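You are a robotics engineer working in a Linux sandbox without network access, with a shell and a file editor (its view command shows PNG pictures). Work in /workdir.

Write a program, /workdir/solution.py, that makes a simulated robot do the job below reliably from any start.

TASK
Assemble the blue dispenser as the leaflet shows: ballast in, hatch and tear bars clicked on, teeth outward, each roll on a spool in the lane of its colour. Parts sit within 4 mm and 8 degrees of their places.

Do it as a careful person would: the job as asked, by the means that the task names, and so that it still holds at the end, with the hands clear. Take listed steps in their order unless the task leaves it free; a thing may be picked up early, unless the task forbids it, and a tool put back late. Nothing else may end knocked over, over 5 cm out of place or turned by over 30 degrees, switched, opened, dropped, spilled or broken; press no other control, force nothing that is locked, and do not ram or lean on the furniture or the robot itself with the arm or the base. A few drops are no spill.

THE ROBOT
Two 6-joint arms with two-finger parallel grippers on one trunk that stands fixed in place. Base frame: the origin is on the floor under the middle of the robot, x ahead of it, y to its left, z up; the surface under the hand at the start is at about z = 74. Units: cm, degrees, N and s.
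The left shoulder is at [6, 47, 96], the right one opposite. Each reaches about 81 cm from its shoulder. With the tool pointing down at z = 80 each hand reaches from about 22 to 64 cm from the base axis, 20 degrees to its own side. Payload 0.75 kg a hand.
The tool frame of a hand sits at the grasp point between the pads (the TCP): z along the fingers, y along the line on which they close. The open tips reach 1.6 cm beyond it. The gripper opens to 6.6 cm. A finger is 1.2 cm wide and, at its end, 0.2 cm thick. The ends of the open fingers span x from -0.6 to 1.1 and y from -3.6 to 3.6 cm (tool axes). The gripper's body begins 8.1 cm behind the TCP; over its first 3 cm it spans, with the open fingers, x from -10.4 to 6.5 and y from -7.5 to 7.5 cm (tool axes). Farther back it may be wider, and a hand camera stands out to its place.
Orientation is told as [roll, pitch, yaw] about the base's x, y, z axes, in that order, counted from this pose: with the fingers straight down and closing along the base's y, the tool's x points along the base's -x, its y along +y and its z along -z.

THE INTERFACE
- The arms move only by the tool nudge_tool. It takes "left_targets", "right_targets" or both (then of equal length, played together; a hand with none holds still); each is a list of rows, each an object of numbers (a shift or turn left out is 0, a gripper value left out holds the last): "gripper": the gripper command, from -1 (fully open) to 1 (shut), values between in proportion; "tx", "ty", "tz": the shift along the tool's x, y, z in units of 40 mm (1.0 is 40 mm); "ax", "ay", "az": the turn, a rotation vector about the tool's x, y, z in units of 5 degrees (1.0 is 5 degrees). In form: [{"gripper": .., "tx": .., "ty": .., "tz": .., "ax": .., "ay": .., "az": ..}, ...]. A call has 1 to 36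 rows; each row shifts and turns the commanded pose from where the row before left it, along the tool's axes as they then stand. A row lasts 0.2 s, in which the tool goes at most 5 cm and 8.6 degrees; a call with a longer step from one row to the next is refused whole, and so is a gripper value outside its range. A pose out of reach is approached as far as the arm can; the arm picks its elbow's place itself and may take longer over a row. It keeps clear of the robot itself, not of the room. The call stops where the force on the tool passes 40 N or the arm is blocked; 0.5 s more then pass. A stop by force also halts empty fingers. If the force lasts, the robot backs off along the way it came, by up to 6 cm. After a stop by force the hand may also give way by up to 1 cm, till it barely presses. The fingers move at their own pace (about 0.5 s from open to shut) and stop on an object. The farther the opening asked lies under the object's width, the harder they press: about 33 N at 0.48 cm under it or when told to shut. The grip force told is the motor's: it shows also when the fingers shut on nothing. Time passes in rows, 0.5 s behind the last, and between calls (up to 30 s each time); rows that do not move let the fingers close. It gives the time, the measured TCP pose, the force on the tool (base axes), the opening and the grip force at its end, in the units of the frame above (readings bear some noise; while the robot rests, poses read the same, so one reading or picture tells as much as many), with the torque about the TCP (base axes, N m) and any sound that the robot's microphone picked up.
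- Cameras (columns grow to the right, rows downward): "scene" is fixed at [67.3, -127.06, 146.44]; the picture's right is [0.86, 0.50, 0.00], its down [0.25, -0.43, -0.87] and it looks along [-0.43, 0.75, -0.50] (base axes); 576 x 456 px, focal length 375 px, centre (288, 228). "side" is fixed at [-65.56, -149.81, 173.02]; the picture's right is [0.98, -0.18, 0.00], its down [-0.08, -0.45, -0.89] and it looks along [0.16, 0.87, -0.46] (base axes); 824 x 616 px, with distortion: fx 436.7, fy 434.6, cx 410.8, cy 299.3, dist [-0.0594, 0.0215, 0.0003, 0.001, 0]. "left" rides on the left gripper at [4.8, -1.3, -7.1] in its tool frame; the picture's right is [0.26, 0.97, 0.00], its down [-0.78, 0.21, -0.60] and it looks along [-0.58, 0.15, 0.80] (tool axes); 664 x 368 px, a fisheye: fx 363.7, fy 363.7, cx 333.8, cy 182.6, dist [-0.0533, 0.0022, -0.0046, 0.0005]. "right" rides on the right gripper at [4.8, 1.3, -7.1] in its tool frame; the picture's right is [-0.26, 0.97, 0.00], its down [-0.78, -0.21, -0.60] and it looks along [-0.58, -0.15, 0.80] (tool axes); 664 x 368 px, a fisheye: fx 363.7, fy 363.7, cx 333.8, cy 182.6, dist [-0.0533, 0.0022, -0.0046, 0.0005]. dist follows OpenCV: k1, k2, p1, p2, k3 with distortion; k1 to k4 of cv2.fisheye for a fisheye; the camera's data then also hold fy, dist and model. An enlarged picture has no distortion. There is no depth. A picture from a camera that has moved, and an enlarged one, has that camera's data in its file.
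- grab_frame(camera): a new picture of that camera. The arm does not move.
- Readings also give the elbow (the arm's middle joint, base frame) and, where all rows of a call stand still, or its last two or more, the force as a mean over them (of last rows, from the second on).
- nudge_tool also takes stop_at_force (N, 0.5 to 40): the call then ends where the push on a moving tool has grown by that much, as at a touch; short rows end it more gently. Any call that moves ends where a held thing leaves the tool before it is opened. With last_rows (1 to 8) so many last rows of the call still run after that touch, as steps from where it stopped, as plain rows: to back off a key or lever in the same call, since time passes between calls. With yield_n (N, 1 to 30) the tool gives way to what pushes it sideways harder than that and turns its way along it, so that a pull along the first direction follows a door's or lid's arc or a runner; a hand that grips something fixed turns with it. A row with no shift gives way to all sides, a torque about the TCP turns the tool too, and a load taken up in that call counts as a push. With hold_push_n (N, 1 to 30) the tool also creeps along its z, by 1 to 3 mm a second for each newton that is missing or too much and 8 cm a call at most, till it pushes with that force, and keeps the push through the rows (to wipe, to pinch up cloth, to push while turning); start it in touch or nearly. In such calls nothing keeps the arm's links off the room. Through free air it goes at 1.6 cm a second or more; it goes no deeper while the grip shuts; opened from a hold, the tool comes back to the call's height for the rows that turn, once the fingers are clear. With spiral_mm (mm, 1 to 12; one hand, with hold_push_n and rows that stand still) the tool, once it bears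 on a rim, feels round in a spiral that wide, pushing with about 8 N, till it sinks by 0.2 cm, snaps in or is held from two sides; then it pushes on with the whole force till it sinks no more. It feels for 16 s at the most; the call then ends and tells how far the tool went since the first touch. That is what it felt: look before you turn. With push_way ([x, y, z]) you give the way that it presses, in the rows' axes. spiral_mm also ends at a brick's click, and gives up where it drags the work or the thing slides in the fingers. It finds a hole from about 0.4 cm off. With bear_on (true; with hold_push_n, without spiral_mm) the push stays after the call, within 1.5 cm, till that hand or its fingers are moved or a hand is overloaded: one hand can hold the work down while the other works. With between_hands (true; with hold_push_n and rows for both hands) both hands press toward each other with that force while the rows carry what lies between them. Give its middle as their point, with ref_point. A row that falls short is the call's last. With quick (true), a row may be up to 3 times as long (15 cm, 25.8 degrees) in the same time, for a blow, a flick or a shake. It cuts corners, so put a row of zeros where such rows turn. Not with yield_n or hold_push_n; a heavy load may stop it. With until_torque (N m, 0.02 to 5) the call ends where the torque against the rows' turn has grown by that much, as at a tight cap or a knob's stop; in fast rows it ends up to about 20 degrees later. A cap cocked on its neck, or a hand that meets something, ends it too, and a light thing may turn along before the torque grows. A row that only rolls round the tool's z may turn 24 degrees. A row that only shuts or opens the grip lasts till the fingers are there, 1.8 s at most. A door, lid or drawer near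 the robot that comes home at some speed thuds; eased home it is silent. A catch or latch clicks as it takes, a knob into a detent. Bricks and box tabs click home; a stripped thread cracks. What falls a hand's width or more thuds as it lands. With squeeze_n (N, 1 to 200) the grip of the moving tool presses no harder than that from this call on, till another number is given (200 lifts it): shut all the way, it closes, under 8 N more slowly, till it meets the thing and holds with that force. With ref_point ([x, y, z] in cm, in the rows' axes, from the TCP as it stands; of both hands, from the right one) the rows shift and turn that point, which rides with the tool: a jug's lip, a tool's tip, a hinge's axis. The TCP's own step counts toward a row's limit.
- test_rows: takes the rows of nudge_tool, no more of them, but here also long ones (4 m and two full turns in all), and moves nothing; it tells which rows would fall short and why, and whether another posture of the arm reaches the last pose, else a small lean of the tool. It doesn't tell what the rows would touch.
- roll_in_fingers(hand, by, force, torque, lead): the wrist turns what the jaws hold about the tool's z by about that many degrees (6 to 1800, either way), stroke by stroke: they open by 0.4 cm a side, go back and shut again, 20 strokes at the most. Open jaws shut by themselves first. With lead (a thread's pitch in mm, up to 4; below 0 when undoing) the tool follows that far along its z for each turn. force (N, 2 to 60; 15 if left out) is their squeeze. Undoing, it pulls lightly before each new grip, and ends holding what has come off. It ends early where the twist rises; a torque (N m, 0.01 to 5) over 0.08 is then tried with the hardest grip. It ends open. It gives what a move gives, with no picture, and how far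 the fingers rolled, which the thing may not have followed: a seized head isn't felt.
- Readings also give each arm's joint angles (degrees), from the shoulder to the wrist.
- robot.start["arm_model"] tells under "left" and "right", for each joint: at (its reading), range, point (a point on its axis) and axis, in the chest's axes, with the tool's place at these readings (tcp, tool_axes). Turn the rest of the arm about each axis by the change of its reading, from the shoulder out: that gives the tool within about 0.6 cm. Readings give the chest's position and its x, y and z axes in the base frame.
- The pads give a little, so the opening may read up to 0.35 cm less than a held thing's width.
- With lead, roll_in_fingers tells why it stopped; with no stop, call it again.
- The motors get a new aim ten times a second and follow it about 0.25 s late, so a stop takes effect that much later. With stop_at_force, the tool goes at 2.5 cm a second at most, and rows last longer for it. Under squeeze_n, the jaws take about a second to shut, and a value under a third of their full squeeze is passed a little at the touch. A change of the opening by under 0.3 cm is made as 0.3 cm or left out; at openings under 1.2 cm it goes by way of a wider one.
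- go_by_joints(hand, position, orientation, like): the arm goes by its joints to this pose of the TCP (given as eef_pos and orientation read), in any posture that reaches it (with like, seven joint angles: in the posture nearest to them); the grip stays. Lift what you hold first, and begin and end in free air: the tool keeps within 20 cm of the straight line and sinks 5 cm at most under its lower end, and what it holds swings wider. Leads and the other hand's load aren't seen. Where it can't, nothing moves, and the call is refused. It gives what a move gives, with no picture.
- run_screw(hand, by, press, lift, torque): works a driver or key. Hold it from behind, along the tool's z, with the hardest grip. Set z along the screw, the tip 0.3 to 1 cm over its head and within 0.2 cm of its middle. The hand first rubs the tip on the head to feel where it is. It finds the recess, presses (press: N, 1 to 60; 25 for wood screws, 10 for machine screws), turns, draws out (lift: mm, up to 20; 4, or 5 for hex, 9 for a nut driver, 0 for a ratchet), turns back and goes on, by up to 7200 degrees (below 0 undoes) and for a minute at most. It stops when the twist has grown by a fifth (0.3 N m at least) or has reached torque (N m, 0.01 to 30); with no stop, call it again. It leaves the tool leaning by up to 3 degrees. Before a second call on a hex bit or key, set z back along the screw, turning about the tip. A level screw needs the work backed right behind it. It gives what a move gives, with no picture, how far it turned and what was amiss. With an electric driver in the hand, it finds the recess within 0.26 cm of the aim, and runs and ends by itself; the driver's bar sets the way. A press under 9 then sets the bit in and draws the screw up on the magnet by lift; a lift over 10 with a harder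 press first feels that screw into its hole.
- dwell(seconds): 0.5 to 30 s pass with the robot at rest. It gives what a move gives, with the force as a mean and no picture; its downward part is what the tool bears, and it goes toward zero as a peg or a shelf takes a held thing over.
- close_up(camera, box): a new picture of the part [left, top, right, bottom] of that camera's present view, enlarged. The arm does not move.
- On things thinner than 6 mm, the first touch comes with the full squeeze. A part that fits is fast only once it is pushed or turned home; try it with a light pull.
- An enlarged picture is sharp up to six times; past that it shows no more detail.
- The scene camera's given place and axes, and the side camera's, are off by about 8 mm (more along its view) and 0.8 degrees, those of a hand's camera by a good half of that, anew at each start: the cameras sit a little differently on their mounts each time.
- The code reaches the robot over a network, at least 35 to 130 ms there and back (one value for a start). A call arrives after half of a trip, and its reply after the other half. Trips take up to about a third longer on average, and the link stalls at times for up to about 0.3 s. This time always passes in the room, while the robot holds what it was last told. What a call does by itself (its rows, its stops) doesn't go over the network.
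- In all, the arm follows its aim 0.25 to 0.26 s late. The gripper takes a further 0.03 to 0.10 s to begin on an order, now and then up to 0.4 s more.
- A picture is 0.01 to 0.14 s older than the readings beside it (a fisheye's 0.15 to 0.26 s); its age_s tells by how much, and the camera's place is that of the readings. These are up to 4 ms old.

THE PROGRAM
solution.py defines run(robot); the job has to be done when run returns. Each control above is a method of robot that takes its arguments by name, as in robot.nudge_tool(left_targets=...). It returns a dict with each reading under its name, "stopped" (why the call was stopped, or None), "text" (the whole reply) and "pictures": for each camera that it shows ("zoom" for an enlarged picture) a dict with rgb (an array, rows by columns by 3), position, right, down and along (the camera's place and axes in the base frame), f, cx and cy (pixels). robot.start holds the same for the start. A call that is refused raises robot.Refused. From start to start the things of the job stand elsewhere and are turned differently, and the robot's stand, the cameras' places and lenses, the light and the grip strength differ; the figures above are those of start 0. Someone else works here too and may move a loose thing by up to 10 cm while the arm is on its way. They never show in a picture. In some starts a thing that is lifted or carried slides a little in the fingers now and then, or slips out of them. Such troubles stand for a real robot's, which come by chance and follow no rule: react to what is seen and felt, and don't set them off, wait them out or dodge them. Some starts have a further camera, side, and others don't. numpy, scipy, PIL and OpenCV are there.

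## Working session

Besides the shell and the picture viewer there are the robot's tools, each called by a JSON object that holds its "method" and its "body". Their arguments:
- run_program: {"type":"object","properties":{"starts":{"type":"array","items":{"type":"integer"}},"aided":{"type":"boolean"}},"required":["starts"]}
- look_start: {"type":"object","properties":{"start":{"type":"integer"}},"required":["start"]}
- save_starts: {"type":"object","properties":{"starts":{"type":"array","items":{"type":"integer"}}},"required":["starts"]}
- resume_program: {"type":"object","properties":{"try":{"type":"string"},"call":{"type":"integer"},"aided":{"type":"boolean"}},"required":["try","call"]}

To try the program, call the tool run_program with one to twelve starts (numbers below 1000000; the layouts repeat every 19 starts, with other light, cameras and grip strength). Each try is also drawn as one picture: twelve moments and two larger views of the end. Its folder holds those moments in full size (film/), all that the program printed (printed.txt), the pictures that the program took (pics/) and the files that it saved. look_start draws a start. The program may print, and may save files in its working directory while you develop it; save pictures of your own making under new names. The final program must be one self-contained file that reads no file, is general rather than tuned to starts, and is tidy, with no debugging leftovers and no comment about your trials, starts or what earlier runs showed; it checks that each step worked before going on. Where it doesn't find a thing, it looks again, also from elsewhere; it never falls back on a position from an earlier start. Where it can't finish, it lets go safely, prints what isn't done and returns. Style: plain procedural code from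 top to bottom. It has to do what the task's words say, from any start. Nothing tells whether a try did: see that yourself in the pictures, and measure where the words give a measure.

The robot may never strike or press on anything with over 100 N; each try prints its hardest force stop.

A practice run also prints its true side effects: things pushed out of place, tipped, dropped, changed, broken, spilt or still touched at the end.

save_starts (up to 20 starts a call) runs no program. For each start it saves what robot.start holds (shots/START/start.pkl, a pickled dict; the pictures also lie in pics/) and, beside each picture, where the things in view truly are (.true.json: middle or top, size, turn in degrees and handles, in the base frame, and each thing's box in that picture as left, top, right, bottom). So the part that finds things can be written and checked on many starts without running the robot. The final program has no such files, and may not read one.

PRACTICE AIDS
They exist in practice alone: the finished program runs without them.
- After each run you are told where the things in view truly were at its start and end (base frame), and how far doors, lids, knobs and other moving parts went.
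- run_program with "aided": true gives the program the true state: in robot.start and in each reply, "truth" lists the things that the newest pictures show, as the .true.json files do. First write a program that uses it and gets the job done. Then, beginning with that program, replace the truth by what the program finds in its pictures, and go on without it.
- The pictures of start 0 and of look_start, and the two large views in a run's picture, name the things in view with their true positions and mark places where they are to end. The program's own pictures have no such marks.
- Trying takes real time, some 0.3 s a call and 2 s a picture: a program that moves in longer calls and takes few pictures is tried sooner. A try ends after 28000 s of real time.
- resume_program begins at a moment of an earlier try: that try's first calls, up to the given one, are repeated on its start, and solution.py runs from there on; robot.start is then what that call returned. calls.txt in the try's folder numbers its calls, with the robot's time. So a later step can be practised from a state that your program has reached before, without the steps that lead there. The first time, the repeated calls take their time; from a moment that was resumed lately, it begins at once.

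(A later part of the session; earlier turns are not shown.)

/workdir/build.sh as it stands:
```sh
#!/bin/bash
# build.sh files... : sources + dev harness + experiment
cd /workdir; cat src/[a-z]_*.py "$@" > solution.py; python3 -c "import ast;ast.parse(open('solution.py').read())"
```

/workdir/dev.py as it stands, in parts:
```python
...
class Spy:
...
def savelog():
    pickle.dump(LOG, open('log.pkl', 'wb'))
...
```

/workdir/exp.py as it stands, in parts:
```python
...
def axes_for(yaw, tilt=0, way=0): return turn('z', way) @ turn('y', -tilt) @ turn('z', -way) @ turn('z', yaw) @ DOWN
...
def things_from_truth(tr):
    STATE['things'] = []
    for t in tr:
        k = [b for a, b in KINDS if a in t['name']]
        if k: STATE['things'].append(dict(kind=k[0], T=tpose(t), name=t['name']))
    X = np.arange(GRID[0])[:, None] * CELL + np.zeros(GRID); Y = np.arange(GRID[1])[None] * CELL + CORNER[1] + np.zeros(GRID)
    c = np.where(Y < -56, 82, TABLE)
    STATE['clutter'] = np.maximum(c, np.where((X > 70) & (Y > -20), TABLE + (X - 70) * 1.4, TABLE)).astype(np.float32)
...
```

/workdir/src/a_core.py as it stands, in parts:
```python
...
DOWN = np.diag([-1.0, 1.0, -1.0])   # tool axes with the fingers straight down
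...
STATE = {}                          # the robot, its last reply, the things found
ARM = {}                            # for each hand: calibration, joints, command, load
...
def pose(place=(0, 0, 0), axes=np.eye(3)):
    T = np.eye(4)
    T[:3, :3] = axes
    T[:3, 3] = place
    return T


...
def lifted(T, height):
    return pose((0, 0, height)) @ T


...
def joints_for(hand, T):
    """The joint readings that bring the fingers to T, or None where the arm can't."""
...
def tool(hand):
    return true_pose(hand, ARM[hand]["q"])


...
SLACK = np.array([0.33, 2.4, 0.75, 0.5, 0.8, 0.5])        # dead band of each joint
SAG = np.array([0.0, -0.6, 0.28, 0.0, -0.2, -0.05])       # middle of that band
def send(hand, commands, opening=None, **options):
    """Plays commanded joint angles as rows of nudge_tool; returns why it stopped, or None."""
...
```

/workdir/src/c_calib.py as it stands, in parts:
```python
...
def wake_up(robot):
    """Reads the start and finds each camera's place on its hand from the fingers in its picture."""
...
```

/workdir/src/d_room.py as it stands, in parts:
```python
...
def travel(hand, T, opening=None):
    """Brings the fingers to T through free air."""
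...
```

{"method": "run_program", "body": {"starts": [9], "aided": true}}

```text
start 9: the program ran to its end; ended at 85 s after 86 calls; force stops 0; side effects: none; picture: runs/011_start9/film.png
truly, at the start (base frame, cm): blue dispenser body middle [42.9, -0.1, 78.6], turned -83.0 degrees; axle spool middle [28.9, 14.5, 76.7], turned 93.0 degrees; cream stay tape roll middle [51.9, -40.3, 75.5], turned 179.0 degrees; axle spool middle [38.9, 15.1, 76.7], turned 93.0 degrees; purple stay tape roll middle [55.8, 32.3, 75.5], turned 149.0 degrees; axle spool middle [48.9, 15.7, 76.7], turned 93.0 degrees; red stay tape roll middle [29.7, 26.0, 75.5], turned -84.0 degrees; iron ballast weight middle [34.5, -32.2, 75.0], turned -164.0 degrees; steel tear bar middle [60.6, -16.8, 74.5], turned 140.0 degrees; steel tear bar middle [59.7, -7.8, 74.5], turned -27.0 degrees; steel tear bar middle [41.8, -23.7, 74.5], turned 71.0 degrees; black ballast hatch middle [48.6, -19.7, 74.9], turned 105.0 degrees; spool board middle [38.9, 15.1, 74.6], turned -87.0 degrees
truly, at the end (base frame, cm): blue dispenser body middle [42.9, -0.1, 78.6], turned -83.0 degrees; axle spool middle [28.9, 14.5, 76.7], turned 93.0 degrees; cream stay tape roll middle [51.9, -40.3, 75.5], turned 179.0 degrees; axle spool middle [38.9, 15.1, 76.7], turned 93.0 degrees; purple stay tape roll middle [55.8, 32.3, 75.5], turned 149.0 degrees; axle spool middle [48.9, 15.7, 76.7], turned 93.0 degrees; red stay tape roll middle [29.7, 26.0, 75.5], turned -84.0 degrees; iron ballast weight middle [34.5, -32.2, 75.0], turned -164.0 degrees; steel tear bar middle [60.6, -16.8, 74.5], turned 140.0 degrees; steel tear bar middle [59.7, -7.8, 74.5], turned -27.0 degrees; steel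 tear bar middle [41.8, -23.7, 74.5], turned 71.0 degrees; black ballast hatch middle [48.6, -19.7, 74.9], turned 105.0 degrees; spool board middle [38.9, 15.1, 74.6], turned -87.0 degrees; long partition middle [46.8, -62.2, 76.8], turned -84.0 degrees; short partition middle [51.3, -61.7, 76.8], turned -84.0 degrees; long partition middle [42.3, -62.7, 76.8], turned -84.0 degrees
.02 -0.16  0.04  0.04 -0.01] lag [-0.1   0.5   0.24 -0.53 -0.54 -0.21] [-6.0, -3.2, 0.0] [-0.05, -0.04, -0.02]
3 -0.12 dq [ 0.01 -0.   -0.1  -0.05  0.02  0.04] lag [-0.11  0.5   0.22 -0.47 -0.56 -0.25] [-10.6, -5.6, -0.3] [0.09, -0.2, -0.04]
2 0.3 dq [-0.02  0.1  -0.01  0.05  0.   -0.04] lag [-0.1   0.7   0.23 -0.53 -0.56 -0.21] [-5.8, -2.9, 2.9] [-0.21, 0.31, 0.0]
2 0.3 dq [-0.02  0.24  0.02 -0.04 -0.13 -0.  ] lag [-0.07  0.76  0.21 -0.48 -0.43 -0.2 ] [-7.0, -3.2, 2.2] [0.03, -0.09, -0.04]
2 0.3 dq [ 0.06  0.22 -0.05 -0.04 -0.04  0.07] lag [-0.13  0.84  0.25 -0.44 -0.39 -0.28] [-2.8, -0.4, 5.1] [-0.24, 0.28, 0.01]
2 0.3 dq [-0.08  0.21 -0.03  0.11 -0.01 -0.13] lag [-0.05  0.93  0.28 -0.55 -0.39 -0.15] [-0.9, -0.4, 4.6] [-0.19, 0.33, 0.02]
2 0.3 dq [-0.    0.57  0.03 -0.02 -0.02  0.  ] lag [-0.05  0.66  0.25 -0.53 -0.36 -0.15] [-9.1, -5.2, 0.7] [0.17, -0.33, 0.0]
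2 0.3 dq [ 0.05  0.17  0.02 -0.04 -0.05  0.06] lag [-0.1   0.79  0.23 -0.48 -0.31 -0.22] [-4.4, -1.0, 2.3] [-0.12, 0.21, -0.02]
2 0.3 dq [-0.01  0.25 -0.03  0.01  0.   -0.02] lag [-0.09  0.84  0.26 -0.49 -0.32 -0.19] [-3.9, -2.2, 3.1] [-0.07, 0.15, -0.01]
2 0.3 dq [ 0.01  0.46  0.08 -0.02  0.04  0.01] lag [-0.1   0.68  0.18 -0.47 -0.36 -0.21] [-9.7, -4.5, 1.4] [0.19, -0.32, -0.04]
2 -0.3 dq [-0.02  0.05 -0.09  0.06  0.12  0.05] lag [-0.07  0.33  0.26 -0.53 -0.48 -0.25] [-6.6, -2.0, 0.7] [0.08, -0.23, -0.03]
2 -0.3 dq [-0.01 -0.02  0.01 -0.    0.01 -0.01] lag [-0.06  0.05  0.26 -0.53 -0.49 -0.24] [-1.7, -0.1, 0.5] [-0.11, 0.19, -0.02]
2 -0.3 dq [ 0.    0.01  0.01  0.   -0.02 -0.  ] lag [-0.06 -0.26  0.25 -0.53 -0.47 -0.24] [-4.1, -1.1, -2.8] [0.07, -0.19, -0.02]
2 -0.3 dq [0. 0. 0. 0. 0. 0.] lag [-0.06 -0.56  0.25 -0.53 -0.47 -0.24] [0.8, 0.9, -0.3] [-0.11, 0.2, 0.01]
2 -0.3 dq [ 0.02  0.01 -0.02 -0.05 -0.08  0.05] lag [-0.09 -0.87  0.27 -0.48 -0.39 -0.29] [8.4, 5.5, -2.1] [-0.18, 0.29, 0.01]
2 -0.3 dq [0. 0. 0. 0. 0. 0.] lag [-0.09 -1.17  0.27 -0.48 -0.39 -0.29] [5.0, 3.9, -4.0] [0.06, -0.15, 0.0]
2 -0.3 dq [ 0.02 -0.22  0.   -0.01 -0.   -0.07] lag [-0.11 -1.25  0.27 -0.46 -0.39 -0.23] [8.7, 4.7, -4.0] [-0.17, 0.24, 0.0]
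2 -0.3 dq [-0.04 -0.11  0.06  0.04 -0.08 -0.06] lag [-0.07 -1.43  0.2  -0.5  -0.31 -0.17] [3.1, 2.6, -6.3] [0.06, -0.22, 0.0]
2 -0.3 dq [ 0.   -0.16  0.04  0.04 -0.01 -0.01] lag [-0.07 -1.57  0.17 -0.55 -0.3  -0.16] [0.6, 1.2, -6.4] [0.11, -0.28, -0.01]
2 -0.3 dq [ 0.01 -0.2  -0.18 -0.05  0.29  0.03] lag [-0.08 -1.67  0.34 -0.49 -0.59 -0.19] [-0.8, 0.6, -8.1] [0.17, -0.32, -0.03]
```

```bash
cd /workdir && cat runs/011_start9/printed.txt
```

```text
5 0.15 dq [-0.14  0.01 -0.03 -0.    0.03 -0.14] lag [-0.03  0.52  0.69 -0.47 -0.48 -0.16] [1.9, 2.2, 3.6] [-0.07, 0.13, -0.03]
5 0.15 dq [0. 0. 0. 0. 0. 0.] lag [-0.03  0.52  0.69 -0.47 -0.33 -0.16] [2.6, 0.5, 3.2] [-0.13, 0.13, -0.04]
5 0.15 dq [-0.01 -0.02  0.31  0.01 -0.07 -0.02] lag [-0.02  0.54  0.38 -0.48 -0.11 -0.14] [0.4, -0.3, 2.8] [0.02, -0.08, -0.01]
5 0.15 dq [0. 0. 0. 0. 0. 0.] lag [-0.02  0.54  0.38 -0.48  0.04 -0.14] [1.8, 0.9, 1.7] [0.07, -0.15, 0.0]
5 0.15 dq [ 0.03 -0.02  0.03 -0.08  0.49  0.06] lag [-0.05  0.56  0.35 -0.4  -0.3  -0.21] [-4.6, -2.6, 0.7] [0.18, -0.32, -0.01]
5 0.15 dq [0. 0. 0. 0. 0. 0.] lag [-0.05  0.56  0.35 -0.4  -0.15 -0.21] [-4.9, -2.3, 1.0] [0.14, -0.32, 0.0]
5 0.15 dq [0. 0. 0. 0. 0. 0.] lag [-0.05  0.56  0.35 -0.4  -0.   -0.21] [1.6, 0.3, 1.6] [0.05, -0.22, 0.0]
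5 0.15 dq [-0.06  0.02  0.12  0.11  0.04 -0.1 ] lag [ 0.01  0.54  0.23 -0.51  0.11 -0.1 ] [4.2, 4.0, 2.3] [-0.01, -0.07, 0.06]
5 -0.15 dq [0. 0. 0. 0. 0. 0.] lag [ 0.01  0.54  0.23 -0.51 -0.04 -0.1 ] [0.5, 0.4, 1.0] [0.1, -0.21, -0.01]
5 -0.15 dq [-0.   -0.02  0.04 -0.   -0.02 -0.  ] lag [ 0.01  0.57  0.19 -0.51 -0.17 -0.1 ] [-5.8, -1.5, 1.0] [0.13, -0.31, -0.01]
5 -0.15 dq [ 0.05  0.01 -0.02 -0.1   0.06  0.09] lag [-0.03  0.55  0.22 -0.41 -0.38 -0.18] [0.2, 0.2, 1.9] [-0.2, 0.27, 0.01]
5 -0.15 dq [-0.04 -0.03  0.05  0.1  -0.07 -0.08] lag [ 0.01  0.58  0.17 -0.51 -0.46 -0.1 ] [-6.0, -3.3, 2.0] [-0.1, 0.15, 0.03]
5 -0.15 dq [0. 0. 0. 0. 0. 0.] lag [ 0.01  0.58  0.17 -0.51 -0.61 -0.1 ] [-5.7, -3.5, 1.7] [-0.12, 0.12, -0.01]
5 -0.15 dq [-0.    0.05 -0.06 -0.    0.01 -0.  ] lag [ 0.01  0.53  0.23 -0.51 -0.77 -0.1 ] [-10.6, -5.7, 0.5] [-0.01, -0.01, 0.01]
5 -0.15 dq [ 0.01  0.04 -0.09 -0.02 -0.39  0.02] lag [ 0.    0.5   0.31 -0.49 -0.53 -0.12] [-1.0, -0.6, 2.9] [-0.2, 0.31, 0.0]
5 -0.15 dq [0. 0. 0. 0. 0. 0.] lag [ 0.    0.5   0.31 -0.49 -0.68 -0.12] [-4.9, -2.7, 2.8] [-0.12, 0.19, 0.0]
5 -0.15 dq [0. 0. 0. 0. 0. 0.] lag [ 0.    0.5   0.31 -0.49 -0.83 -0.12] [-4.8, -3.2, 1.7] [-0.15, 0.19, 0.05]
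5 -0.15 dq [ 0.04 -0.03  0.06 -0.07 -0.57  0.08] lag [-0.04  0.53  0.25 -0.42 -0.41 -0.2 ] [-0.3, -0.1, 3.0] [-0.19, 0.3, 0.02]
4 0.15 dq [ 0.01  0.01 -0.01  0.    0.01  0.01] lag [-0.05  0.52  0.27 -0.27 -0.41 -0.21] [-0.1, 0.3, 2.9] [-0.21, 0.31, 0.03]
4 0.15 dq [-0.14 -0.02  0.04  0.5  -0.03 -0.36] lag [ 0.08  0.54  0.23 -0.62 -0.38  0.15] [0.5, 1.0, 3.5] [-0.26, 0.29, 0.01]
4 0.15 dq [0. 0. 0. 0. 0. 0.] lag [ 0.08  0.54  0.23 -0.47 -0.38  0.15] [0.0, 0.6, 3.7] [-0.28, 0.29, 0.03]
4 0.15 dq [0. 0. 0. 0. 0. 0.] lag [ 0.08  0.54  0.23 -0.32 -0.38  0.15] [0.9, 0.3, 3.0] [-0.26, 0.28, 0.04]
4 0.15 dq [ 0.01  0.03 -0.04  0.4   0.04  0.03] lag [ 0.07  0.51  0.27 -0.57 -0.43  0.11] [-4.9, -2.0, 2.6] [-0.18, 0.18, 0.08]
4 0.15 dq [0. 0. 0. 0. 0. 0.] lag [ 0.07  0.51  0.27 -0.42 -0.43  0.11] [-5.1, -2.6, 1.7] [-0.17, 0.18, 0.06]
4 0.15 dq [-0.  -0.   0.   0.  -0.   0.1] lag [ 0.07  0.51  0.27 -0.27 -0.42  0.01] [-4.9, -2.4, 1.7] [-0.16, 0.15, 0.08]
4 0.15 dq [-0.05 -0.03  0.03  0.5  -0.03  0.03] lag [ 0.12  0.54  0.24 -0.62 -0.4  -0.02] [-3.8, -1.4, 3.3] [-0.16, 0.19, 0.07]
4 -0.15 dq [ 0.    0.02 -0.04 -0.    0.02  0.01] lag [ 0.12  0.52  0.27 -0.77 -0.41 -0.02] [0.7, 0.6, 3.9] [-0.2, 0.33, -0.03]
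4 -0.15 dq [0. 0. 0. 0. 0. 0.] lag [ 0.12  0.52  0.27 -0.92 -0.41 -0.02] [-0.7, 0.2, 3.8] [-0.2, 0.34, 0.0]
4 -0.15 dq [ 0.04  0.07 -0.07 -0.5   0.01  0.16] lag [ 0.08  0.45  0.34 -0.57 -0.42 -0.18] [0.9, -0.7, 3.2] [-0.07, 0.31, -0.02]
4 -0.15 dq [0. 0. 0. 0. 0. 0.] lag [ 0.08  0.45  0.34 -0.72 -0.42 -0.18] [-0.1, 0.6, 3.6] [-0.11, 0.35, 0.0]
4 -0.15 dq [0. 0. 0. 0. 0. 0.] lag [ 0.08  0.45  0.34 -0.87 -0.42 -0.18] [1.0, 0.7, 3.3] [-0.12, 0.35, -0.04]
4 -0.15 dq [-0.02 -0.05 -0.01 -0.4   0.03 -0.04] lag [ 0.1   0.49  0.35 -0.62 -0.45 -0.14] [0.5, 0.3, 2.4] [-0.09, 0.41, 0.0]
4 -0.15 dq [-0.  -0.   0.   0.  -0.   0.1] lag [ 0.1   0.49  0.35 -0.77 -0.45 -0.24] [0.0, 0.4, 2.4] [-0.13, 0.36, -0.02]
4 -0.15 dq [0. 0. 0. 0. 0. 0.] lag [ 0.1   0.49  0.35 -0.92 -0.45 -0.24] [-0.1, 0.9, 3.8] [-0.1, 0.37, -0.03]
1 0.06 dq [ 0.01 -0.    0.02 -0.4  -0.05 -0.01] lag [ 0.15  0.49  0.33 -0.52 -0.4  -0.23] [0.6, 0.2, 3.1] [-0.13, 0.39, -0.07]
1 0.06 dq [ 0.03  0.   -0.    0.    0.    0.03] lag [ 0.18  0.49  0.33 -0.52 -0.4  -0.26] [0.3, -0.4, 3.0] [-0.11, 0.36, -0.05]
1 0.06 dq [0. 0. 0. 0. 0. 0.] lag [ 0.24  0.49  0.33 -0.52 -0.4  -0.26] [0.2, 0.1, 2.9] [-0.1, 0.35, -0.02]
1 0.06 dq [ 0.18  0.04 -0.05 -0.    0.01 -0.02] lag [ 0.12  0.45  0.38 -0.52 -0.41 -0.23] [1.2, 0.1, 3.2] [-0.08, 0.37, -0.02]
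1 0.06 dq [0. 0. 0. 0. 0. 0.] lag [ 0.18  0.45  0.38 -0.52 -0.41 -0.23] [1.1, -0.2, 3.1] [-0.11, 0.39, -0.02]
1 0.06 dq [ 0.15 -0.07  0.11  0.   -0.04  0.05] lag [ 0.09  0.52  0.27 -0.52 -0.37 -0.28] [0.9, -0.9, 3.1] [-0.09, 0.35, -0.04]
1 0.06 dq [0. 0. 0. 0. 0. 0.] lag [ 0.15  0.52  0.27 -0.52 -0.37 -0.28] [1.3, -0.1, 2.6] [-0.13, 0.38, -0.01]
1 0.06 dq [ 0.03  0.   -0.    0.    0.    0.03] lag [ 0.19  0.51  0.27 -0.52 -0.37 -0.31] [-0.2, -0.5, 1.3] [-0.01, 0.17, 0.0]
1 -0.06 dq [0. 0. 0. 0. 0. 0.] lag [ 0.13  0.51  0.27 -0.52 -0.37 -0.31] [-0.2, -1.0, 1.5] [0.0, 0.16, 0.0]
1 -0.06 dq [0. 0. 0. 0. 0. 0.] lag [ 0.07  0.51  0.27 -0.52 -0.37 -0.31] [-0.2, -0.1, 2.0] [0.03, 0.21, 0.01]
1 -0.06 dq [0. 0. 0. 0. 0. 0.] lag [ 0.01  0.51  0.27 -0.52 -0.37 -0.31] [-1.0, 0.2, 2.5] [0.02, 0.16, -0.04]
1 -0.06 dq [0. 0. 0. 0. 0. 0.] lag [-0.05  0.51  0.27 -0.52 -0.37 -0.31] [-0.5, 0.5, 1.6] [-0.02, 0.14, -0.07]
1 -0.06 dq [0. 0. 0. 0. 0. 0.] lag [-0.11  0.51  0.27 -0.52 -0.37 -0.31] [-0.7, 0.8, 1.5] [0.0, 0.15, -0.04]
1 -0.06 dq [-0.05  0.   -0.01  0.    0.    0.05] lag [-0.13  0.51  0.28 -0.52 -0.37 -0.36] [-1.0, 0.7, 2.7] [-0.1, 0.36, -0.07]
1 -0.06 dq [0. 0. 0. 0. 0. 0.] lag [-0.19  0.51  0.28 -0.52 -0.37 -0.36] [1.5, 0.7, 3.8] [-0.12, 0.36, -0.09]
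1 -0.06 dq [-0.06 -0.    0.01 -0.   -0.   -0.06] lag [-0.19  0.51  0.28 -0.52 -0.37 -0.3 ] [0.4, 0.3, 3.6] [-0.12, 0.33, -0.06]
3 0.12 dq [-0.07  0.01 -0.03 -0.04  0.16 -0.05] lag [-0.12  0.51  0.43 -0.47 -0.53 -0.25] [-10.0, -4.4, -0.3] [0.15, -0.31, -0.03]
3 0.12 dq [0. 0. 0. 0. 0. 0.] lag [-0.12  0.51  0.55 -0.47 -0.53 -0.25] [-5.9, -2.1, 2.2] [-0.01, -0.04, -0.01]
3 0.12 dq [0. 0. 0. 0. 0. 0.] lag [-0.12  0.51  0.67 -0.47 -0.53 -0.25] [0.0, -0.7, 3.0] [-0.12, 0.08, -0.06]
3 0.12 dq [-0.1   0.02  0.13  0.05 -0.07 -0.12] lag [-0.02  0.48  0.65 -0.53 -0.46 -0.13] [0.7, 0.0, 3.0] [-0.06, 0.08, -0.01]
3 0.12 dq [0. 0. 0. 0. 0. 0.] lag [-0.02  0.48  0.77 -0.53 -0.46 -0.13] [1.7, 1.4, 3.3] [-0.06, 0.1, -0.01]
3 0.12 dq [ 0.04 -0.07  0.36  0.01 -0.06  0.03] lag [-0.06  0.56  0.53 -0.54 -0.4  -0.16] [-5.6, -2.1, 0.9] [0.1, -0.22, -0.03]
3 0.12 dq [0. 0. 0. 0. 0. 0.] lag [-0.06  0.56  0.65 -0.54 -0.4  -0.16] [2.5, 2.5, 4.0] [-0.12, 0.18, -0.04]
3 0.12 dq [0. 0. 0. 0. 0. 0.] lag [-0.06  0.56  0.77 -0.54 -0.4  -0.16] [2.6, 1.7, 3.9] [-0.1, 0.14, -0.03]
3 -0.12 dq [-0.01 -0.01  0.01 -0.   -0.01 -0.01] lag [-0.04  0.56  0.64 -0.54 -0.39 -0.15] [2.9, 2.0, 3.1] [-0.12, 0.12, 0.0]
3 -0.12 dq [ 0.01  0.01 -0.01  0.    0.01  0.01] lag [-0.06  0.56  0.53 -0.54 -0.4  -0.16] [-3.7, -1.4, 1.1] [0.06, -0.21, 0.0]
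3 -0.12 dq [0. 0. 0. 0. 0. 0.] lag [-0.06  0.56  0.41 -0.54 -0.4  -0.16] [-4.4, -1.4, 1.2] [0.07, -0.22, 0.02]
3 -0.12 dq [-0.01  0.05 -0.04  0.01  0.21 -0.01] lag [-0.05  0.5   0.34 -0.55 -0.61 -0.15] [-6.2, -2.5, 1.5] [-0.13, 0.19, -0.04]
3 -0.12 dq [-0.    0.03 -0.07 -0.    0.04 -0.  ] lag [-0.05  0.47  0.29 -0.55 -0.65 -0.15] [-10.7, -5.0, -0.7] [0.06, -0.13, -0.02]
3 -0.12 dq [ 0.03 -0.03 -0.04 -0.05 -0.02  0.05] lag [-0.07  0.5   0.21 -0.49 -0.63 -0.19] [-10.3, -5.8, -0.1] [0.09, -0.14, -0.03]
3 -0.12 dq [ 0.01  0.02 -0.11 -0.01 -0.14  0.02] lag [-0.09  0.48  0.2  -0.48 -0.49 -0.22] [-9.5, -6.1, -0.3] [0.07, -0.14, 0.0]
3 -0.12 dq [ 0.01 -0.02 -0.16  0.04  0.04 -0.01] lag [-0.1   0.5   0.24 -0.53 -0.54 -0.21] [-6.0, -3.2, 0.0] [-0.05, -0.04, -0.02]
3 -0.12 dq [ 0.01 -0.   -0.1  -0.05  0.02  0.04] lag [-0.11  0.5   0.22 -0.47 -0.56 -0.25] [-10.6, -5.6, -0.3] [0.09, -0.2, -0.04]
2 0.3 dq [-0.02  0.1  -0.01  0.05  0.   -0.04] lag [-0.1   0.7   0.23 -0.53 -0.56 -0.21] [-5.8, -2.9, 2.9] [-0.21, 0.31, 0.0]
2 0.3 dq [-0.02  0.24  0.02 -0.04 -0.13 -0.  ] lag [-0.07  0.76  0.21 -0.48 -0.43 -0.2 ] [-7.0, -3.2, 2.2] [0.03, -0.09, -0.04]
2 0.3 dq [ 0.06  0.22 -0.05 -0.04 -0.04  0.07] lag [-0.13  0.84  0.25 -0.44 -0.39 -0.28] [-2.8, -0.4, 5.1] [-0.24, 0.28, 0.01]
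2 0.3 dq [-0.08  0.21 -0.03  0.11 -0.01 -0.13] lag [-0.05  0.93  0.28 -0.55 -0.39 -0.15] [-0.9, -0.4, 4.6] [-0.19, 0.33, 0.02]
2 0.3 dq [-0.    0.57  0.03 -0.02 -0.02  0.  ] lag [-0.05  0.66  0.25 -0.53 -0.36 -0.15] [-9.1, -5.2, 0.7] [0.17, -0.33, 0.0]
2 0.3 dq [ 0.05  0.17  0.02 -0.04 -0.05  0.06] lag [-0.1   0.79  0.23 -0.48 -0.31 -0.22] [-4.4, -1.0, 2.3] [-0.12, 0.21, -0.02]
2 0.3 dq [-0.01  0.25 -0.03  0.01  0.   -0.02] lag [-0.09  0.84  0.26 -0.49 -0.32 -0.19] [-3.9, -2.2, 3.1] [-0.07, 0.15, -0.01]
2 0.3 dq [ 0.01  0.46  0.08 -0.02  0.04  0.01] lag [-0.1   0.68  0.18 -0.47 -0.36 -0.21] [-9.7, -4.5, 1.4] [0.19, -0.32, -0.04]
2 -0.3 dq [-0.02  0.05 -0.09  0.06  0.12  0.05] lag [-0.07  0.33  0.26 -0.53 -0.48 -0.25] [-6.6, -2.0, 0.7] [0.08, -0.23, -0.03]
2 -0.3 dq [-0.01 -0.02  0.01 -0.    0.01 -0.01] lag [-0.06  0.05  0.26 -0.53 -0.49 -0.24] [-1.7, -0.1, 0.5] [-0.11, 0.19, -0.02]
2 -0.3 dq [ 0.    0.01  0.01  0.   -0.02 -0.  ] lag [-0.06 -0.26  0.25 -0.53 -0.47 -0.24] [-4.1, -1.1, -2.8] [0.07, -0.19, -0.02]
2 -0.3 dq [0. 0. 0. 0. 0. 0.] lag [-0.06 -0.56  0.25 -0.53 -0.47 -0.24] [0.8, 0.9, -0.3] [-0.11, 0.2, 0.01]
2 -0.3 dq [ 0.02  0.01 -0.02 -0.05 -0.08  0.05] lag [-0.09 -0.87  0.27 -0.48 -0.39 -0.29] [8.4, 5.5, -2.1] [-0.18, 0.29, 0.01]
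2 -0.3 dq [0. 0. 0. 0. 0. 0.] lag [-0.09 -1.17  0.27 -0.48 -0.39 -0.29] [5.0, 3.9, -4.0] [0.06, -0.15, 0.0]
2 -0.3 dq [ 0.02 -0.22  0.   -0.01 -0.   -0.07] lag [-0.11 -1.25  0.27 -0.46 -0.39 -0.23] [8.7, 4.7, -4.0] [-0.17, 0.24, 0.0]
2 -0.3 dq [-0.04 -0.11  0.06  0.04 -0.08 -0.06] lag [-0.07 -1.43  0.2  -0.5  -0.31 -0.17] [3.1, 2.6, -6.3] [0.06, -0.22, 0.0]
2 -0.3 dq [ 0.   -0.16  0.04  0.04 -0.01 -0.01] lag [-0.07 -1.57  0.17 -0.55 -0.3  -0.16] [0.6, 1.2, -6.4] [0.11, -0.28, -0.01]
2 -0.3 dq [ 0.01 -0.2  -0.18 -0.05  0.29  0.03] lag [-0.08 -1.67  0.34 -0.49 -0.59 -0.19] [-0.8, 0.6, -8.1] [0.17, -0.32, -0.03]
```

```bash
cd /workdir && cat > x2.py <<'E'
def run(robot):
    wake_up(Spy(robot)); things_from_truth(robot.start['truth'])
    try:
        h = 'right'; travel(h, pose([45, -25, 88], DOWN)); R = STATE['robot']; a = ARM[h]
        for j, d, n in ((4, .12, 7), (4, -.12, 8), (3, .12, 5), (3, -.12, 6), (2, .12, 6), (2, -.12, 8), (1, .2, 5)):
            for i in range(n):
                q = a['q']; c = a['command'] + d * np.eye(6)[j]; send(h, [c + np.eye(6)[5], c])
                print(j + 1, d, 'dq', a['q'] - q, 'lag', a['command'] - a['q'], STATE['reply']['right_ft_torque'])
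    finally: savelog()
E
./build.sh dev.py exp.py x2.py
```

```text
(no output)
```

{"method": "run_program", "body": {"starts": [9], "aided": true}}

```text
start 9: the program ran to its end; ended at 56 s after 46 calls; force stops 0; side effects: none; picture: runs/012_start9/film.png
truly, at the start (base frame, cm): blue dispenser body middle [42.9, -0.1, 78.6], turned -83.0 degrees; axle spool middle [28.9, 14.5, 76.7], turned 93.0 degrees; cream stay tape roll middle [51.9, -40.3, 75.5], turned 179.0 degrees; axle spool middle [38.9, 15.1, 76.7], turned 93.0 degrees; purple stay tape roll middle [55.8, 32.3, 75.5], turned 149.0 degrees; axle spool middle [48.9, 15.7, 76.7], turned 93.0 degrees; red stay tape roll middle [29.7, 26.0, 75.5], turned -84.0 degrees; iron ballast weight middle [34.5, -32.2, 75.0], turned -164.0 degrees; steel tear bar middle [60.6, -16.8, 74.5], turned 140.0 degrees; steel tear bar middle [59.7, -7.8, 74.5], turned -27.0 degrees; steel tear bar middle [41.8, -23.7, 74.5], turned 71.0 degrees; black ballast hatch middle [48.6, -19.7, 74.9], turned 105.0 degrees; spool board middle [38.9, 15.1, 74.6], turned -87.0 degrees
truly, at the end (base frame, cm): blue dispenser body middle [42.9, -0.1, 78.6], turned -83.0 degrees; axle spool middle [28.9, 14.5, 76.7], turned 93.0 degrees; cream stay tape roll middle [51.9, -40.3, 75.5], turned 179.0 degrees; axle spool middle [38.9, 15.1, 76.7], turned 93.0 degrees; purple stay tape roll middle [55.8, 32.3, 75.5], turned 149.0 degrees; axle spool middle [48.9, 15.7, 76.7], turned 93.0 degrees; red stay tape roll middle [29.7, 26.0, 75.5], turned -84.0 degrees; iron ballast weight middle [34.5, -32.2, 75.0], turned -164.0 degrees; steel tear bar middle [60.6, -16.8, 74.5], turned 140.0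 degrees; steel tear bar middle [59.7, -7.8, 74.5], turned -27.0 degrees; steel tear bar middle [41.8, -23.7, 74.5], turned 71.0 degrees; black ballast hatch middle [48.6, -19.7, 74.9], turned 105.0 degrees; spool board middle [38.9, 15.1, 74.6], turned -87.0 degrees; short partition middle [51.3, -61.7, 76.8], turned -84.0 degrees; long partition middle [46.8, -62.2, 76.8], turned -84.0 degrees; long partition middle [42.3, -62.7, 76.8], turned -84.0 degrees
1 -0.02  0.    0.    0.39] lag [ 0.05  0.51  0.33 -0.64 -0.52 -0.52] [-0.18, 0.28, -0.03]
4 -0.12 dq [-0.    0.02 -0.03 -0.01  0.02 -0.5 ] lag [ 0.06  0.49  0.36 -0.75 -0.54 -0.02] [-0.15, 0.31, -0.03]
4 -0.12 dq [ 0.    0.02 -0.04  0.    0.01  0.1 ] lag [ 0.05  0.47  0.4  -0.87 -0.55 -0.12] [-0.14, 0.31, -0.02]
4 -0.12 dq [-0.   -0.05  0.08 -0.45 -0.15  0.59] lag [ 0.06  0.52  0.32 -0.54 -0.4  -0.72] [-0.13, 0.36, -0.06]
3 0.12 dq [ 0.03  0.02 -0.05 -0.05  0.17 -0.35] lag [ 0.03  0.5   0.49 -0.5  -0.57 -0.37] [0.14, -0.29, 0.01]
3 0.12 dq [-0.  -0.   0.   0.  -0.   0.2] lag [ 0.03  0.5   0.61 -0.5  -0.57 -0.56] [0.09, -0.23, -0.03]
3 0.12 dq [-0.01 -0.01  0.01 -0.   -0.01 -0.11] lag [ 0.04  0.51  0.72 -0.5  -0.57 -0.45] [-0.07, 0.1, -0.01]
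3 0.12 dq [-0.02  0.01  0.37  0.06 -0.07 -0.25] lag [ 0.06  0.5   0.47 -0.56 -0.5  -0.2 ] [-0.16, 0.22, -0.01]
3 0.12 dq [-0.   -0.    0.    0.01 -0.    0.3 ] lag [ 0.06  0.5   0.59 -0.56 -0.5  -0.5 ] [-0.1, 0.13, -0.02]
3 0.12 dq [ 0.   0.  -0.  -0.   0.  -0.2] lag [ 0.06  0.5   0.71 -0.56 -0.5  -0.3 ] [-0.1, 0.14, -0.02]
3 -0.12 dq [ 0.   0.  -0.  -0.   0.  -0.1] lag [ 0.06  0.5   0.59 -0.56 -0.5  -0.2 ] [-0.08, 0.11, -0.02]
3 -0.12 dq [-0.    0.01  0.01  0.01 -0.02  0.3 ] lag [ 0.06  0.49  0.46 -0.56 -0.48 -0.5 ] [0.12, -0.27, 0.01]
3 -0.12 dq [-0.    0.02 -0.03 -0.01  0.01 -0.3 ] lag [ 0.07  0.47  0.37 -0.56 -0.49 -0.2 ] [-0.17, 0.32, -0.02]
3 -0.12 dq [ 0.    0.02 -0.04  0.01  0.01  0.3 ] lag [ 0.06  0.45  0.29 -0.56 -0.51 -0.5 ] [-0.18, 0.34, -0.01]
3 -0.12 dq [ 0.   0.  -0.  -0.   0.  -0.2] lag [ 0.06  0.45  0.17 -0.56 -0.51 -0.3 ] [0.01, -0.02, -0.05]
3 -0.12 dq [-0.01 -0.05  0.01  0.04 -0.1  -0.03] lag [ 0.08  0.5   0.04 -0.6  -0.41 -0.27] [0.08, -0.14, -0.03]
3 -0.12 dq [ 0.02 -0.02 -0.17 -0.05  0.09  0.24] lag [ 0.06  0.51  0.08 -0.55 -0.5  -0.51] [-0.02, -0.06, 0.03]
3 -0.12 dq [-0.02 -0.   -0.08  0.04 -0.05 -0.14] lag [ 0.08  0.51  0.05 -0.59 -0.45 -0.37] [-0.03, -0.04, 0.01]
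2 0.2 dq [ 0.   0.  -0.  -0.   0.  -0.2] lag [ 0.08  0.71  0.05 -0.59 -0.45 -0.17] [-0.14, 0.17, -0.04]
2 0.2 dq [ 0.06  0.17 -0.07 -0.09 -0.05  0.4 ] lag [ 0.02  0.75  0.12 -0.5  -0.4  -0.57] [0.12, -0.31, -0.03]
2 0.2 dq [-0.02  0.2   0.07  0.01 -0.05 -0.23] lag [ 0.04  0.74  0.05 -0.51 -0.35 -0.34] [0.14, -0.33, 0.01]
2 0.2 dq [-0.04  0.26 -0.13  0.07  0.18  0.23] lag [ 0.08  0.68  0.18 -0.58 -0.54 -0.57] [0.13, -0.31, -0.02]
2 0.2 dq [-0.    0.17  0.09  0.01 -0.03 -0.01] lag [ 0.08  0.71  0.1  -0.59 -0.51 -0.56] [0.16, -0.28, 0.0]
```

```bash
cd /workdir && head -26 runs/012_start9/printed.txt
```

```text
5 0.12 dq [-0.13 -0.01 -0.    0.    0.01  0.07] lag [-0.03  0.56  0.66 -0.52 -0.49 -0.37] [-0.08, 0.12, -0.01]
5 0.12 dq [ 0.03 -0.05  0.4  -0.08 -0.08  0.16] lag [-0.06  0.61  0.26 -0.43 -0.29 -0.53] [-0.18, 0.26, -0.02]
5 0.12 dq [-0.  -0.   0.   0.  -0.   0.2] lag [-0.06  0.61  0.26 -0.43 -0.17 -0.73] [0.15, -0.25, 0.02]
5 0.12 dq [ 0.   0.  -0.  -0.   0.  -0.2] lag [-0.06  0.61  0.26 -0.43 -0.05 -0.53] [0.12, -0.28, -0.03]
5 0.12 dq [-0.05  0.04 -0.09  0.08  0.58  0.11] lag [-0.01  0.56  0.35 -0.51 -0.51 -0.64] [-0.17, 0.32, -0.04]
5 0.12 dq [ 0.   0.  -0.  -0.   0.  -0.2] lag [-0.01  0.56  0.35 -0.51 -0.39 -0.45] [0.08, -0.18, -0.06]
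5 0.12 dq [ 0.04  0.01 -0.02 -0.09  0.06  0.28] lag [-0.05  0.55  0.37 -0.42 -0.33 -0.73] [0.14, -0.36, -0.01]
5 -0.12 dq [-0.   -0.02  0.04 -0.01 -0.01 -0.2 ] lag [-0.05  0.57  0.33 -0.41 -0.43 -0.53] [0.08, -0.19, -0.03]
5 -0.12 dq [-0.04  0.03 -0.05  0.1  -0.03  0.12] lag [-0.01  0.54  0.38 -0.51 -0.52 -0.65] [-0.18, 0.3, 0.0]
5 -0.12 dq [ 0.01 -0.07  0.14 -0.07 -0.37 -0.06] lag [-0.03  0.61  0.25 -0.44 -0.27 -0.59] [-0.17, 0.28, -0.06]
5 -0.12 dq [-0.  -0.   0.   0.  -0.   0.2] lag [-0.03  0.61  0.25 -0.45 -0.39 -0.79] [0.1, -0.17, -0.03]
5 -0.12 dq [ 0.05  0.1  -0.06 -0.   -0.04 -0.05] lag [-0.08  0.51  0.31 -0.45 -0.47 -0.74] [0.16, -0.31, -0.03]
5 -0.12 dq [ 0.    0.04 -0.06 -0.01  0.03 -0.3 ] lag [-0.08  0.47  0.37 -0.44 -0.62 -0.44] [-0.18, 0.28, -0.04]
5 -0.12 dq [-0.02 -0.04  0.07  0.04 -0.16  0.06] lag [-0.06  0.52  0.3  -0.49 -0.57 -0.5 ] [-0.21, 0.31, -0.02]
5 -0.12 dq [-0.  -0.   0.   0.  -0.   0.1] lag [-0.06  0.52  0.3  -0.49 -0.69 -0.6 ] [-0.15, 0.19, -0.03]
4 0.12 dq [-0.  -0.   0.   0.  -0.   0.2] lag [-0.06  0.52  0.3  -0.37 -0.69 -0.8 ] [-0.14, 0.19, -0.03]
4 0.12 dq [-0.1   0.02 -0.03  0.4   0.04 -0.38] lag [ 0.05  0.5   0.33 -0.65 -0.73 -0.42] [-0.02, 0.27, -0.07]
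4 0.12 dq [-0.01  0.02 -0.03 -0.    0.01 -0.1 ] lag [ 0.05  0.48  0.36 -0.53 -0.74 -0.32] [-0.18, 0.33, 0.0]
4 0.12 dq [ 0.02 -0.02  0.03 -0.05 -0.1   0.34] lag [ 0.03  0.5   0.33 -0.36 -0.64 -0.66] [-0.15, 0.28, 0.0]
4 0.12 dq [-0.06  0.03 -0.06  0.49  0.02 -0.47] lag [ 0.09  0.47  0.4  -0.73 -0.66 -0.19] [-0.13, 0.36, -0.04]
4 -0.12 dq [ 0.03 -0.03  0.05 -0.05 -0.11  0.15] lag [ 0.06  0.5   0.35 -0.8  -0.55 -0.34] [-0.15, 0.32, -0.02]
4 -0.12 dq [ 0.02 -0.02  0.04 -0.4  -0.04 -0.2 ] lag [ 0.04  0.52  0.31 -0.51 -0.52 -0.13] [-0.24, 0.29, -0.01]
4 -0.12 dq [-0.01  0.01 -0.02  0.    0.    0.39] lag [ 0.05  0.51  0.33 -0.64 -0.52 -0.52] [-0.18, 0.28, -0.03]
4 -0.12 dq [-0.    0.02 -0.03 -0.01  0.02 -0.5 ] lag [ 0.06  0.49  0.36 -0.75 -0.54 -0.02] [-0.15, 0.31, -0.03]
4 -0.12 dq [ 0.    0.02 -0.04  0.    0.01  0.1 ] lag [ 0.05  0.47  0.4  -0.87 -0.55 -0.12] [-0.14, 0.31, -0.02]
4 -0.12 dq [-0.   -0.05  0.08 -0.45 -0.15  0.59] lag [ 0.06  0.52  0.32 -0.54 -0.4  -0.72] [-0.13, 0.36, -0.06]
```

```bash
cd /workdir && cat > x2.py <<'E'
def run(robot):
    wake_up(Spy(robot)); things_from_truth(robot.start['truth'])
    try:
        h = 'right'; a = ARM[h]
        for P, ax in (([45, -25, 88], DOWN), ([48, 0, 90], axes_for(0, 30, 0))):
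            T = pose(P, ax); travel(h, T); goal = joints_for(h, T)
            s = np.sign(goal - joints_for(h, lifted(T, 1)))
            for name, back, ramp in (('A', np.array([.8, 3.2, 1.4, 1.2, 1.6, 1.2]), [1, 1, 0]), ('B', np.array([.8, 3.2, 1.4, 1.2, 1.6, 1.2]), [1, 1, .5, .25, 0]), ('C', np.array([.6, 0, 1.0, 1.0, 1.2, 1.0]), [1, 1, 0])):
                c = goal + SAG + s * SLACK / 2 + np.random.default_rng(0).normal(0, .15, 6)
                for i in range(7):
                    send(h, [c - s * back * f for f in ramp]); e = goal - a['q']
                    print(name, 'e', e, 'xyz', tool(h)[:3, 3] - T[:3, 3]); c = c + e * (1 if i < 1 else .7)
    finally: savelog()
E
./build.sh dev.py exp.py x2.py
```

```text
(no output)
```

{"method": "run_program", "body": {"starts": [9], "aided": true}}

```text
start 9: the program ran to its end; ended at 69 s after 44 calls; force stops 0; side effects: none; picture: runs/013_start9/film.png
truly, at the start (base frame, cm): blue dispenser body middle [42.9, -0.1, 78.6], turned -83.0 degrees; axle spool middle [28.9, 14.5, 76.7], turned 93.0 degrees; cream stay tape roll middle [51.9, -40.3, 75.5], turned 179.0 degrees; axle spool middle [38.9, 15.1, 76.7], turned 93.0 degrees; purple stay tape roll middle [55.8, 32.3, 75.5], turned 149.0 degrees; axle spool middle [48.9, 15.7, 76.7], turned 93.0 degrees; red stay tape roll middle [29.7, 26.0, 75.5], turned -84.0 degrees; iron ballast weight middle [34.5, -32.2, 75.0], turned -164.0 degrees; steel tear bar middle [60.6, -16.8, 74.5], turned 140.0 degrees; steel tear bar middle [59.7, -7.8, 74.5], turned -27.0 degrees; steel tear bar middle [41.8, -23.7, 74.5], turned 71.0 degrees; black ballast hatch middle [48.6, -19.7, 74.9], turned 105.0 degrees; spool board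 middle [38.9, 15.1, 74.6], turned -87.0 degrees
truly, at the end (base frame, cm): blue dispenser body middle [42.9, -0.1, 78.6], turned -83.0 degrees; axle spool middle [28.9, 14.5, 76.7], turned 93.0 degrees; cream stay tape roll middle [51.9, -40.3, 75.5], turned 179.0 degrees; axle spool middle [38.9, 15.1, 76.7], turned 93.0 degrees; purple stay tape roll middle [55.8, 32.3, 75.5], turned 149.0 degrees; axle spool middle [48.9, 15.7, 76.7], turned 93.0 degrees; red stay tape roll middle [29.7, 26.0, 75.5], turned -84.0 degrees; iron ballast weight middle [34.5, -32.2, 75.0], turned -164.0 degrees; steel tear bar middle [60.6, -16.8, 74.5], turned 140.0 degrees; steel tear bar middle [59.7, -7.8, 74.5], turned -27.0 degrees; steel tear bar middle [41.8, -23.7, 74.5], turned 71.0 degrees; black ballast hatch middle [48.6, -19.7, 74.9], turned 105.0 degrees; spool board middle [38.9, 15.1, 74.6], turned -87.0 degrees; dispenser leaflet middle [78.7, 10.3, 87.3], turned -83.0 degrees
-0.05]
A e [ 0.01  0.04  0.09 -0.26 -0.13  0.02] xyz [-0.03  0.07  0.07]
A e [ 0.06 -0.18 -0.21  0.14  0.41  0.09] xyz [ 0.04 -0.08 -0.24]
A e [-0.05 -0.12  0.32  0.03 -0.36 -0.17] xyz [0.02 0.05 0.06]
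B e [-0.02  0.16 -0.17 -0.89  0.21 -0.14] xyz [-0.15  0.26  0.05]
B e [ 0.06  0.11 -0.07  0.29  0.02 -0.07] xyz [ 0.05 -0.13  0.05]
B e [ 0.08 -0.14  0.17 -0.12 -0.22 -0.07] xyz [ 0.01 -0.02 -0.03]
B e [ 0.01  0.02 -0.01 -0.01 -0.03  0.01] xyz [-0.01 -0.01  0.01]
B e [ 0.03  0.16 -0.26 -0.    0.31  0.12] xyz [-0.01 -0.03 -0.  ]
B e [-0.08 -0.34  0.58  0.13 -0.44 -0.13] xyz [0.1  0.08 0.01]
B e [-0.07 -0.12  0.1  -0.07 -0.08  0.05] xyz [-0.03  0.07 -0.05]
C e [ 0.02 -0.1  -0.24 -0.81  0.28 -0.23] xyz [-0.17  0.18 -0.19]
C e [ 0.02 -0.11  0.19  0.13 -0.28 -0.04] xyz [ 0.02 -0.05  0.  ]
C e [ 0.   -0.06 -0.11 -0.01  0.16  0.1 ] xyz [-0.02 -0.01 -0.1 ]
C e [-0.   -0.08 -0.1  -0.07  0.08  0.02] xyz [-0.05  0.   -0.11]
C e [-0.01 -0.09  0.13 -0.2   0.04 -0.03] xyz [ 0.03  0.1  -0.01]
C e [ 0.03 -0.06 -0.11  0.28  0.01  0.1 ] xyz [-0.01 -0.13 -0.1 ]
C e [ 0.03 -0.1  -0.07  0.22 -0.08 -0.17] xyz [-0.03 -0.12 -0.11]
A e [ 0.    0.37 -0.65 -0.3   0.94  0.03] xyz [-0.05  0.17  0.04]
A e [-0.01 -0.19  0.29  0.01 -0.07 -0.03] xyz [ 0.03  0.05 -0.03]
A e [-0.03  0.05 -0.44  0.13  0.33 -0.21] xyz [-0.03 -0.03 -0.18]
A e [ 0.01 -0.09  0.04  0.13 -0.1   0.05] xyz [ 0.03 -0.05 -0.06]
A e [ 0.04  0.74 -1.14  0.06  0.67 -0.3 ] xyz [-0.04 -0.11  0.16]
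A e [ 0.04 -0.29  0.28  0.03 -0.39  0.3 ] xyz [ 0.02 -0.09 -0.17]
A e [ 0.05  0.19 -0.3  -0.04  0.28  0.04] xyz [ 0.02 -0.02  0.04]
B e [ 0.04  0.66 -1.55 -0.2   1.51 -0.23] xyz [-0.08  0.06 -0.15]
B e [ 0.05 -0.36  0.4   0.31 -0.52 -0.11] xyz [ 0.1  -0.15 -0.14]
B e [ 0.04  0.62 -0.65 -0.16  0.61 -0.07] xyz [-0.02  0.04  0.3 ]
B e [ 0.02 -0.06  0.15 -0.12 -0.05 -0.04] xyz [0.01 0.02 0.01]
B e [ 0.01  0.08 -0.09 -0.03  0.13  0.3 ] xyz [0.01 0.01 0.04]
B e [ 0.01 -0.26  0.28  0.05 -0.24  0.2 ] xyz [ 0.03 -0.03 -0.13]
B e [ 0.03 -0.05 -0.01 -0.07  0.04 -0.38] xyz [ 0.01 -0.01 -0.06]
C e [ 0.01  0.03 -1.11 -0.21  0.9  -0.07] xyz [-0.14 -0.03 -0.61]
C e [ 0.01 -0.   -0.59 -0.04  0.65 -0.02] xyz [-0.03  0.02 -0.32]
C e [ 0.03  0.07 -0.42  0.04  0.22 -0.2 ] xyz [-0.02 -0.08 -0.16]
C e [ 0.06  0.03  0.08 -0.03 -0.   -0.03] xyz [ 0.06 -0.02  0.08]
C e [ 0.06  0.01  0.13 -0.3   0.01  0.33] xyz [0.   0.04 0.05]
C e [ 0.04  0.1  -0.61  0.43  0.38 -0.14] xyz [ 0.07 -0.15 -0.18]
C e [-0.09  0.06  0.29 -0.01 -0.55 -0.16] xyz [-0.09 -0.01  0.2 ]
```

```bash
cd /workdir && head -16 runs/013_start9/printed.txt
```

```text
A e [ 0.07  0.06  0.24 -0.85 -0.23 -0.08] xyz [-0.05  0.22  0.16]
A e [ 0.13  0.3  -0.52  0.    0.43  0.02] xyz [-0.05 -0.14 -0.01]
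A e [-0.11 -0.02  0.13  0.33 -0.19 -0.16] xyz [ 0.01 -0.01  0.05]
A e [-0.09  0.03 -0.15 -0.11  0.16 -0.05] xyz [-0.08  0.08 -0.05]
A e [ 0.01  0.04  0.09 -0.26 -0.13  0.02] xyz [-0.03  0.07  0.07]
A e [ 0.06 -0.18 -0.21  0.14  0.41  0.09] xyz [ 0.04 -0.08 -0.24]
A e [-0.05 -0.12  0.32  0.03 -0.36 -0.17] xyz [0.02 0.05 0.06]
B e [-0.02  0.16 -0.17 -0.89  0.21 -0.14] xyz [-0.15  0.26  0.05]
B e [ 0.06  0.11 -0.07  0.29  0.02 -0.07] xyz [ 0.05 -0.13  0.05]
B e [ 0.08 -0.14  0.17 -0.12 -0.22 -0.07] xyz [ 0.01 -0.02 -0.03]
B e [ 0.01  0.02 -0.01 -0.01 -0.03  0.01] xyz [-0.01 -0.01  0.01]
B e [ 0.03  0.16 -0.26 -0.    0.31  0.12] xyz [-0.01 -0.03 -0.  ]
B e [-0.08 -0.34  0.58  0.13 -0.44 -0.13] xyz [0.1  0.08 0.01]
B e [-0.07 -0.12  0.1  -0.07 -0.08  0.05] xyz [-0.03  0.07 -0.05]
C e [ 0.02 -0.1  -0.24 -0.81  0.28 -0.23] xyz [-0.17  0.18 -0.19]
C e [ 0.02 -0.11  0.19  0.13 -0.28 -0.04] xyz [ 0.02 -0.05  0.  ]
```

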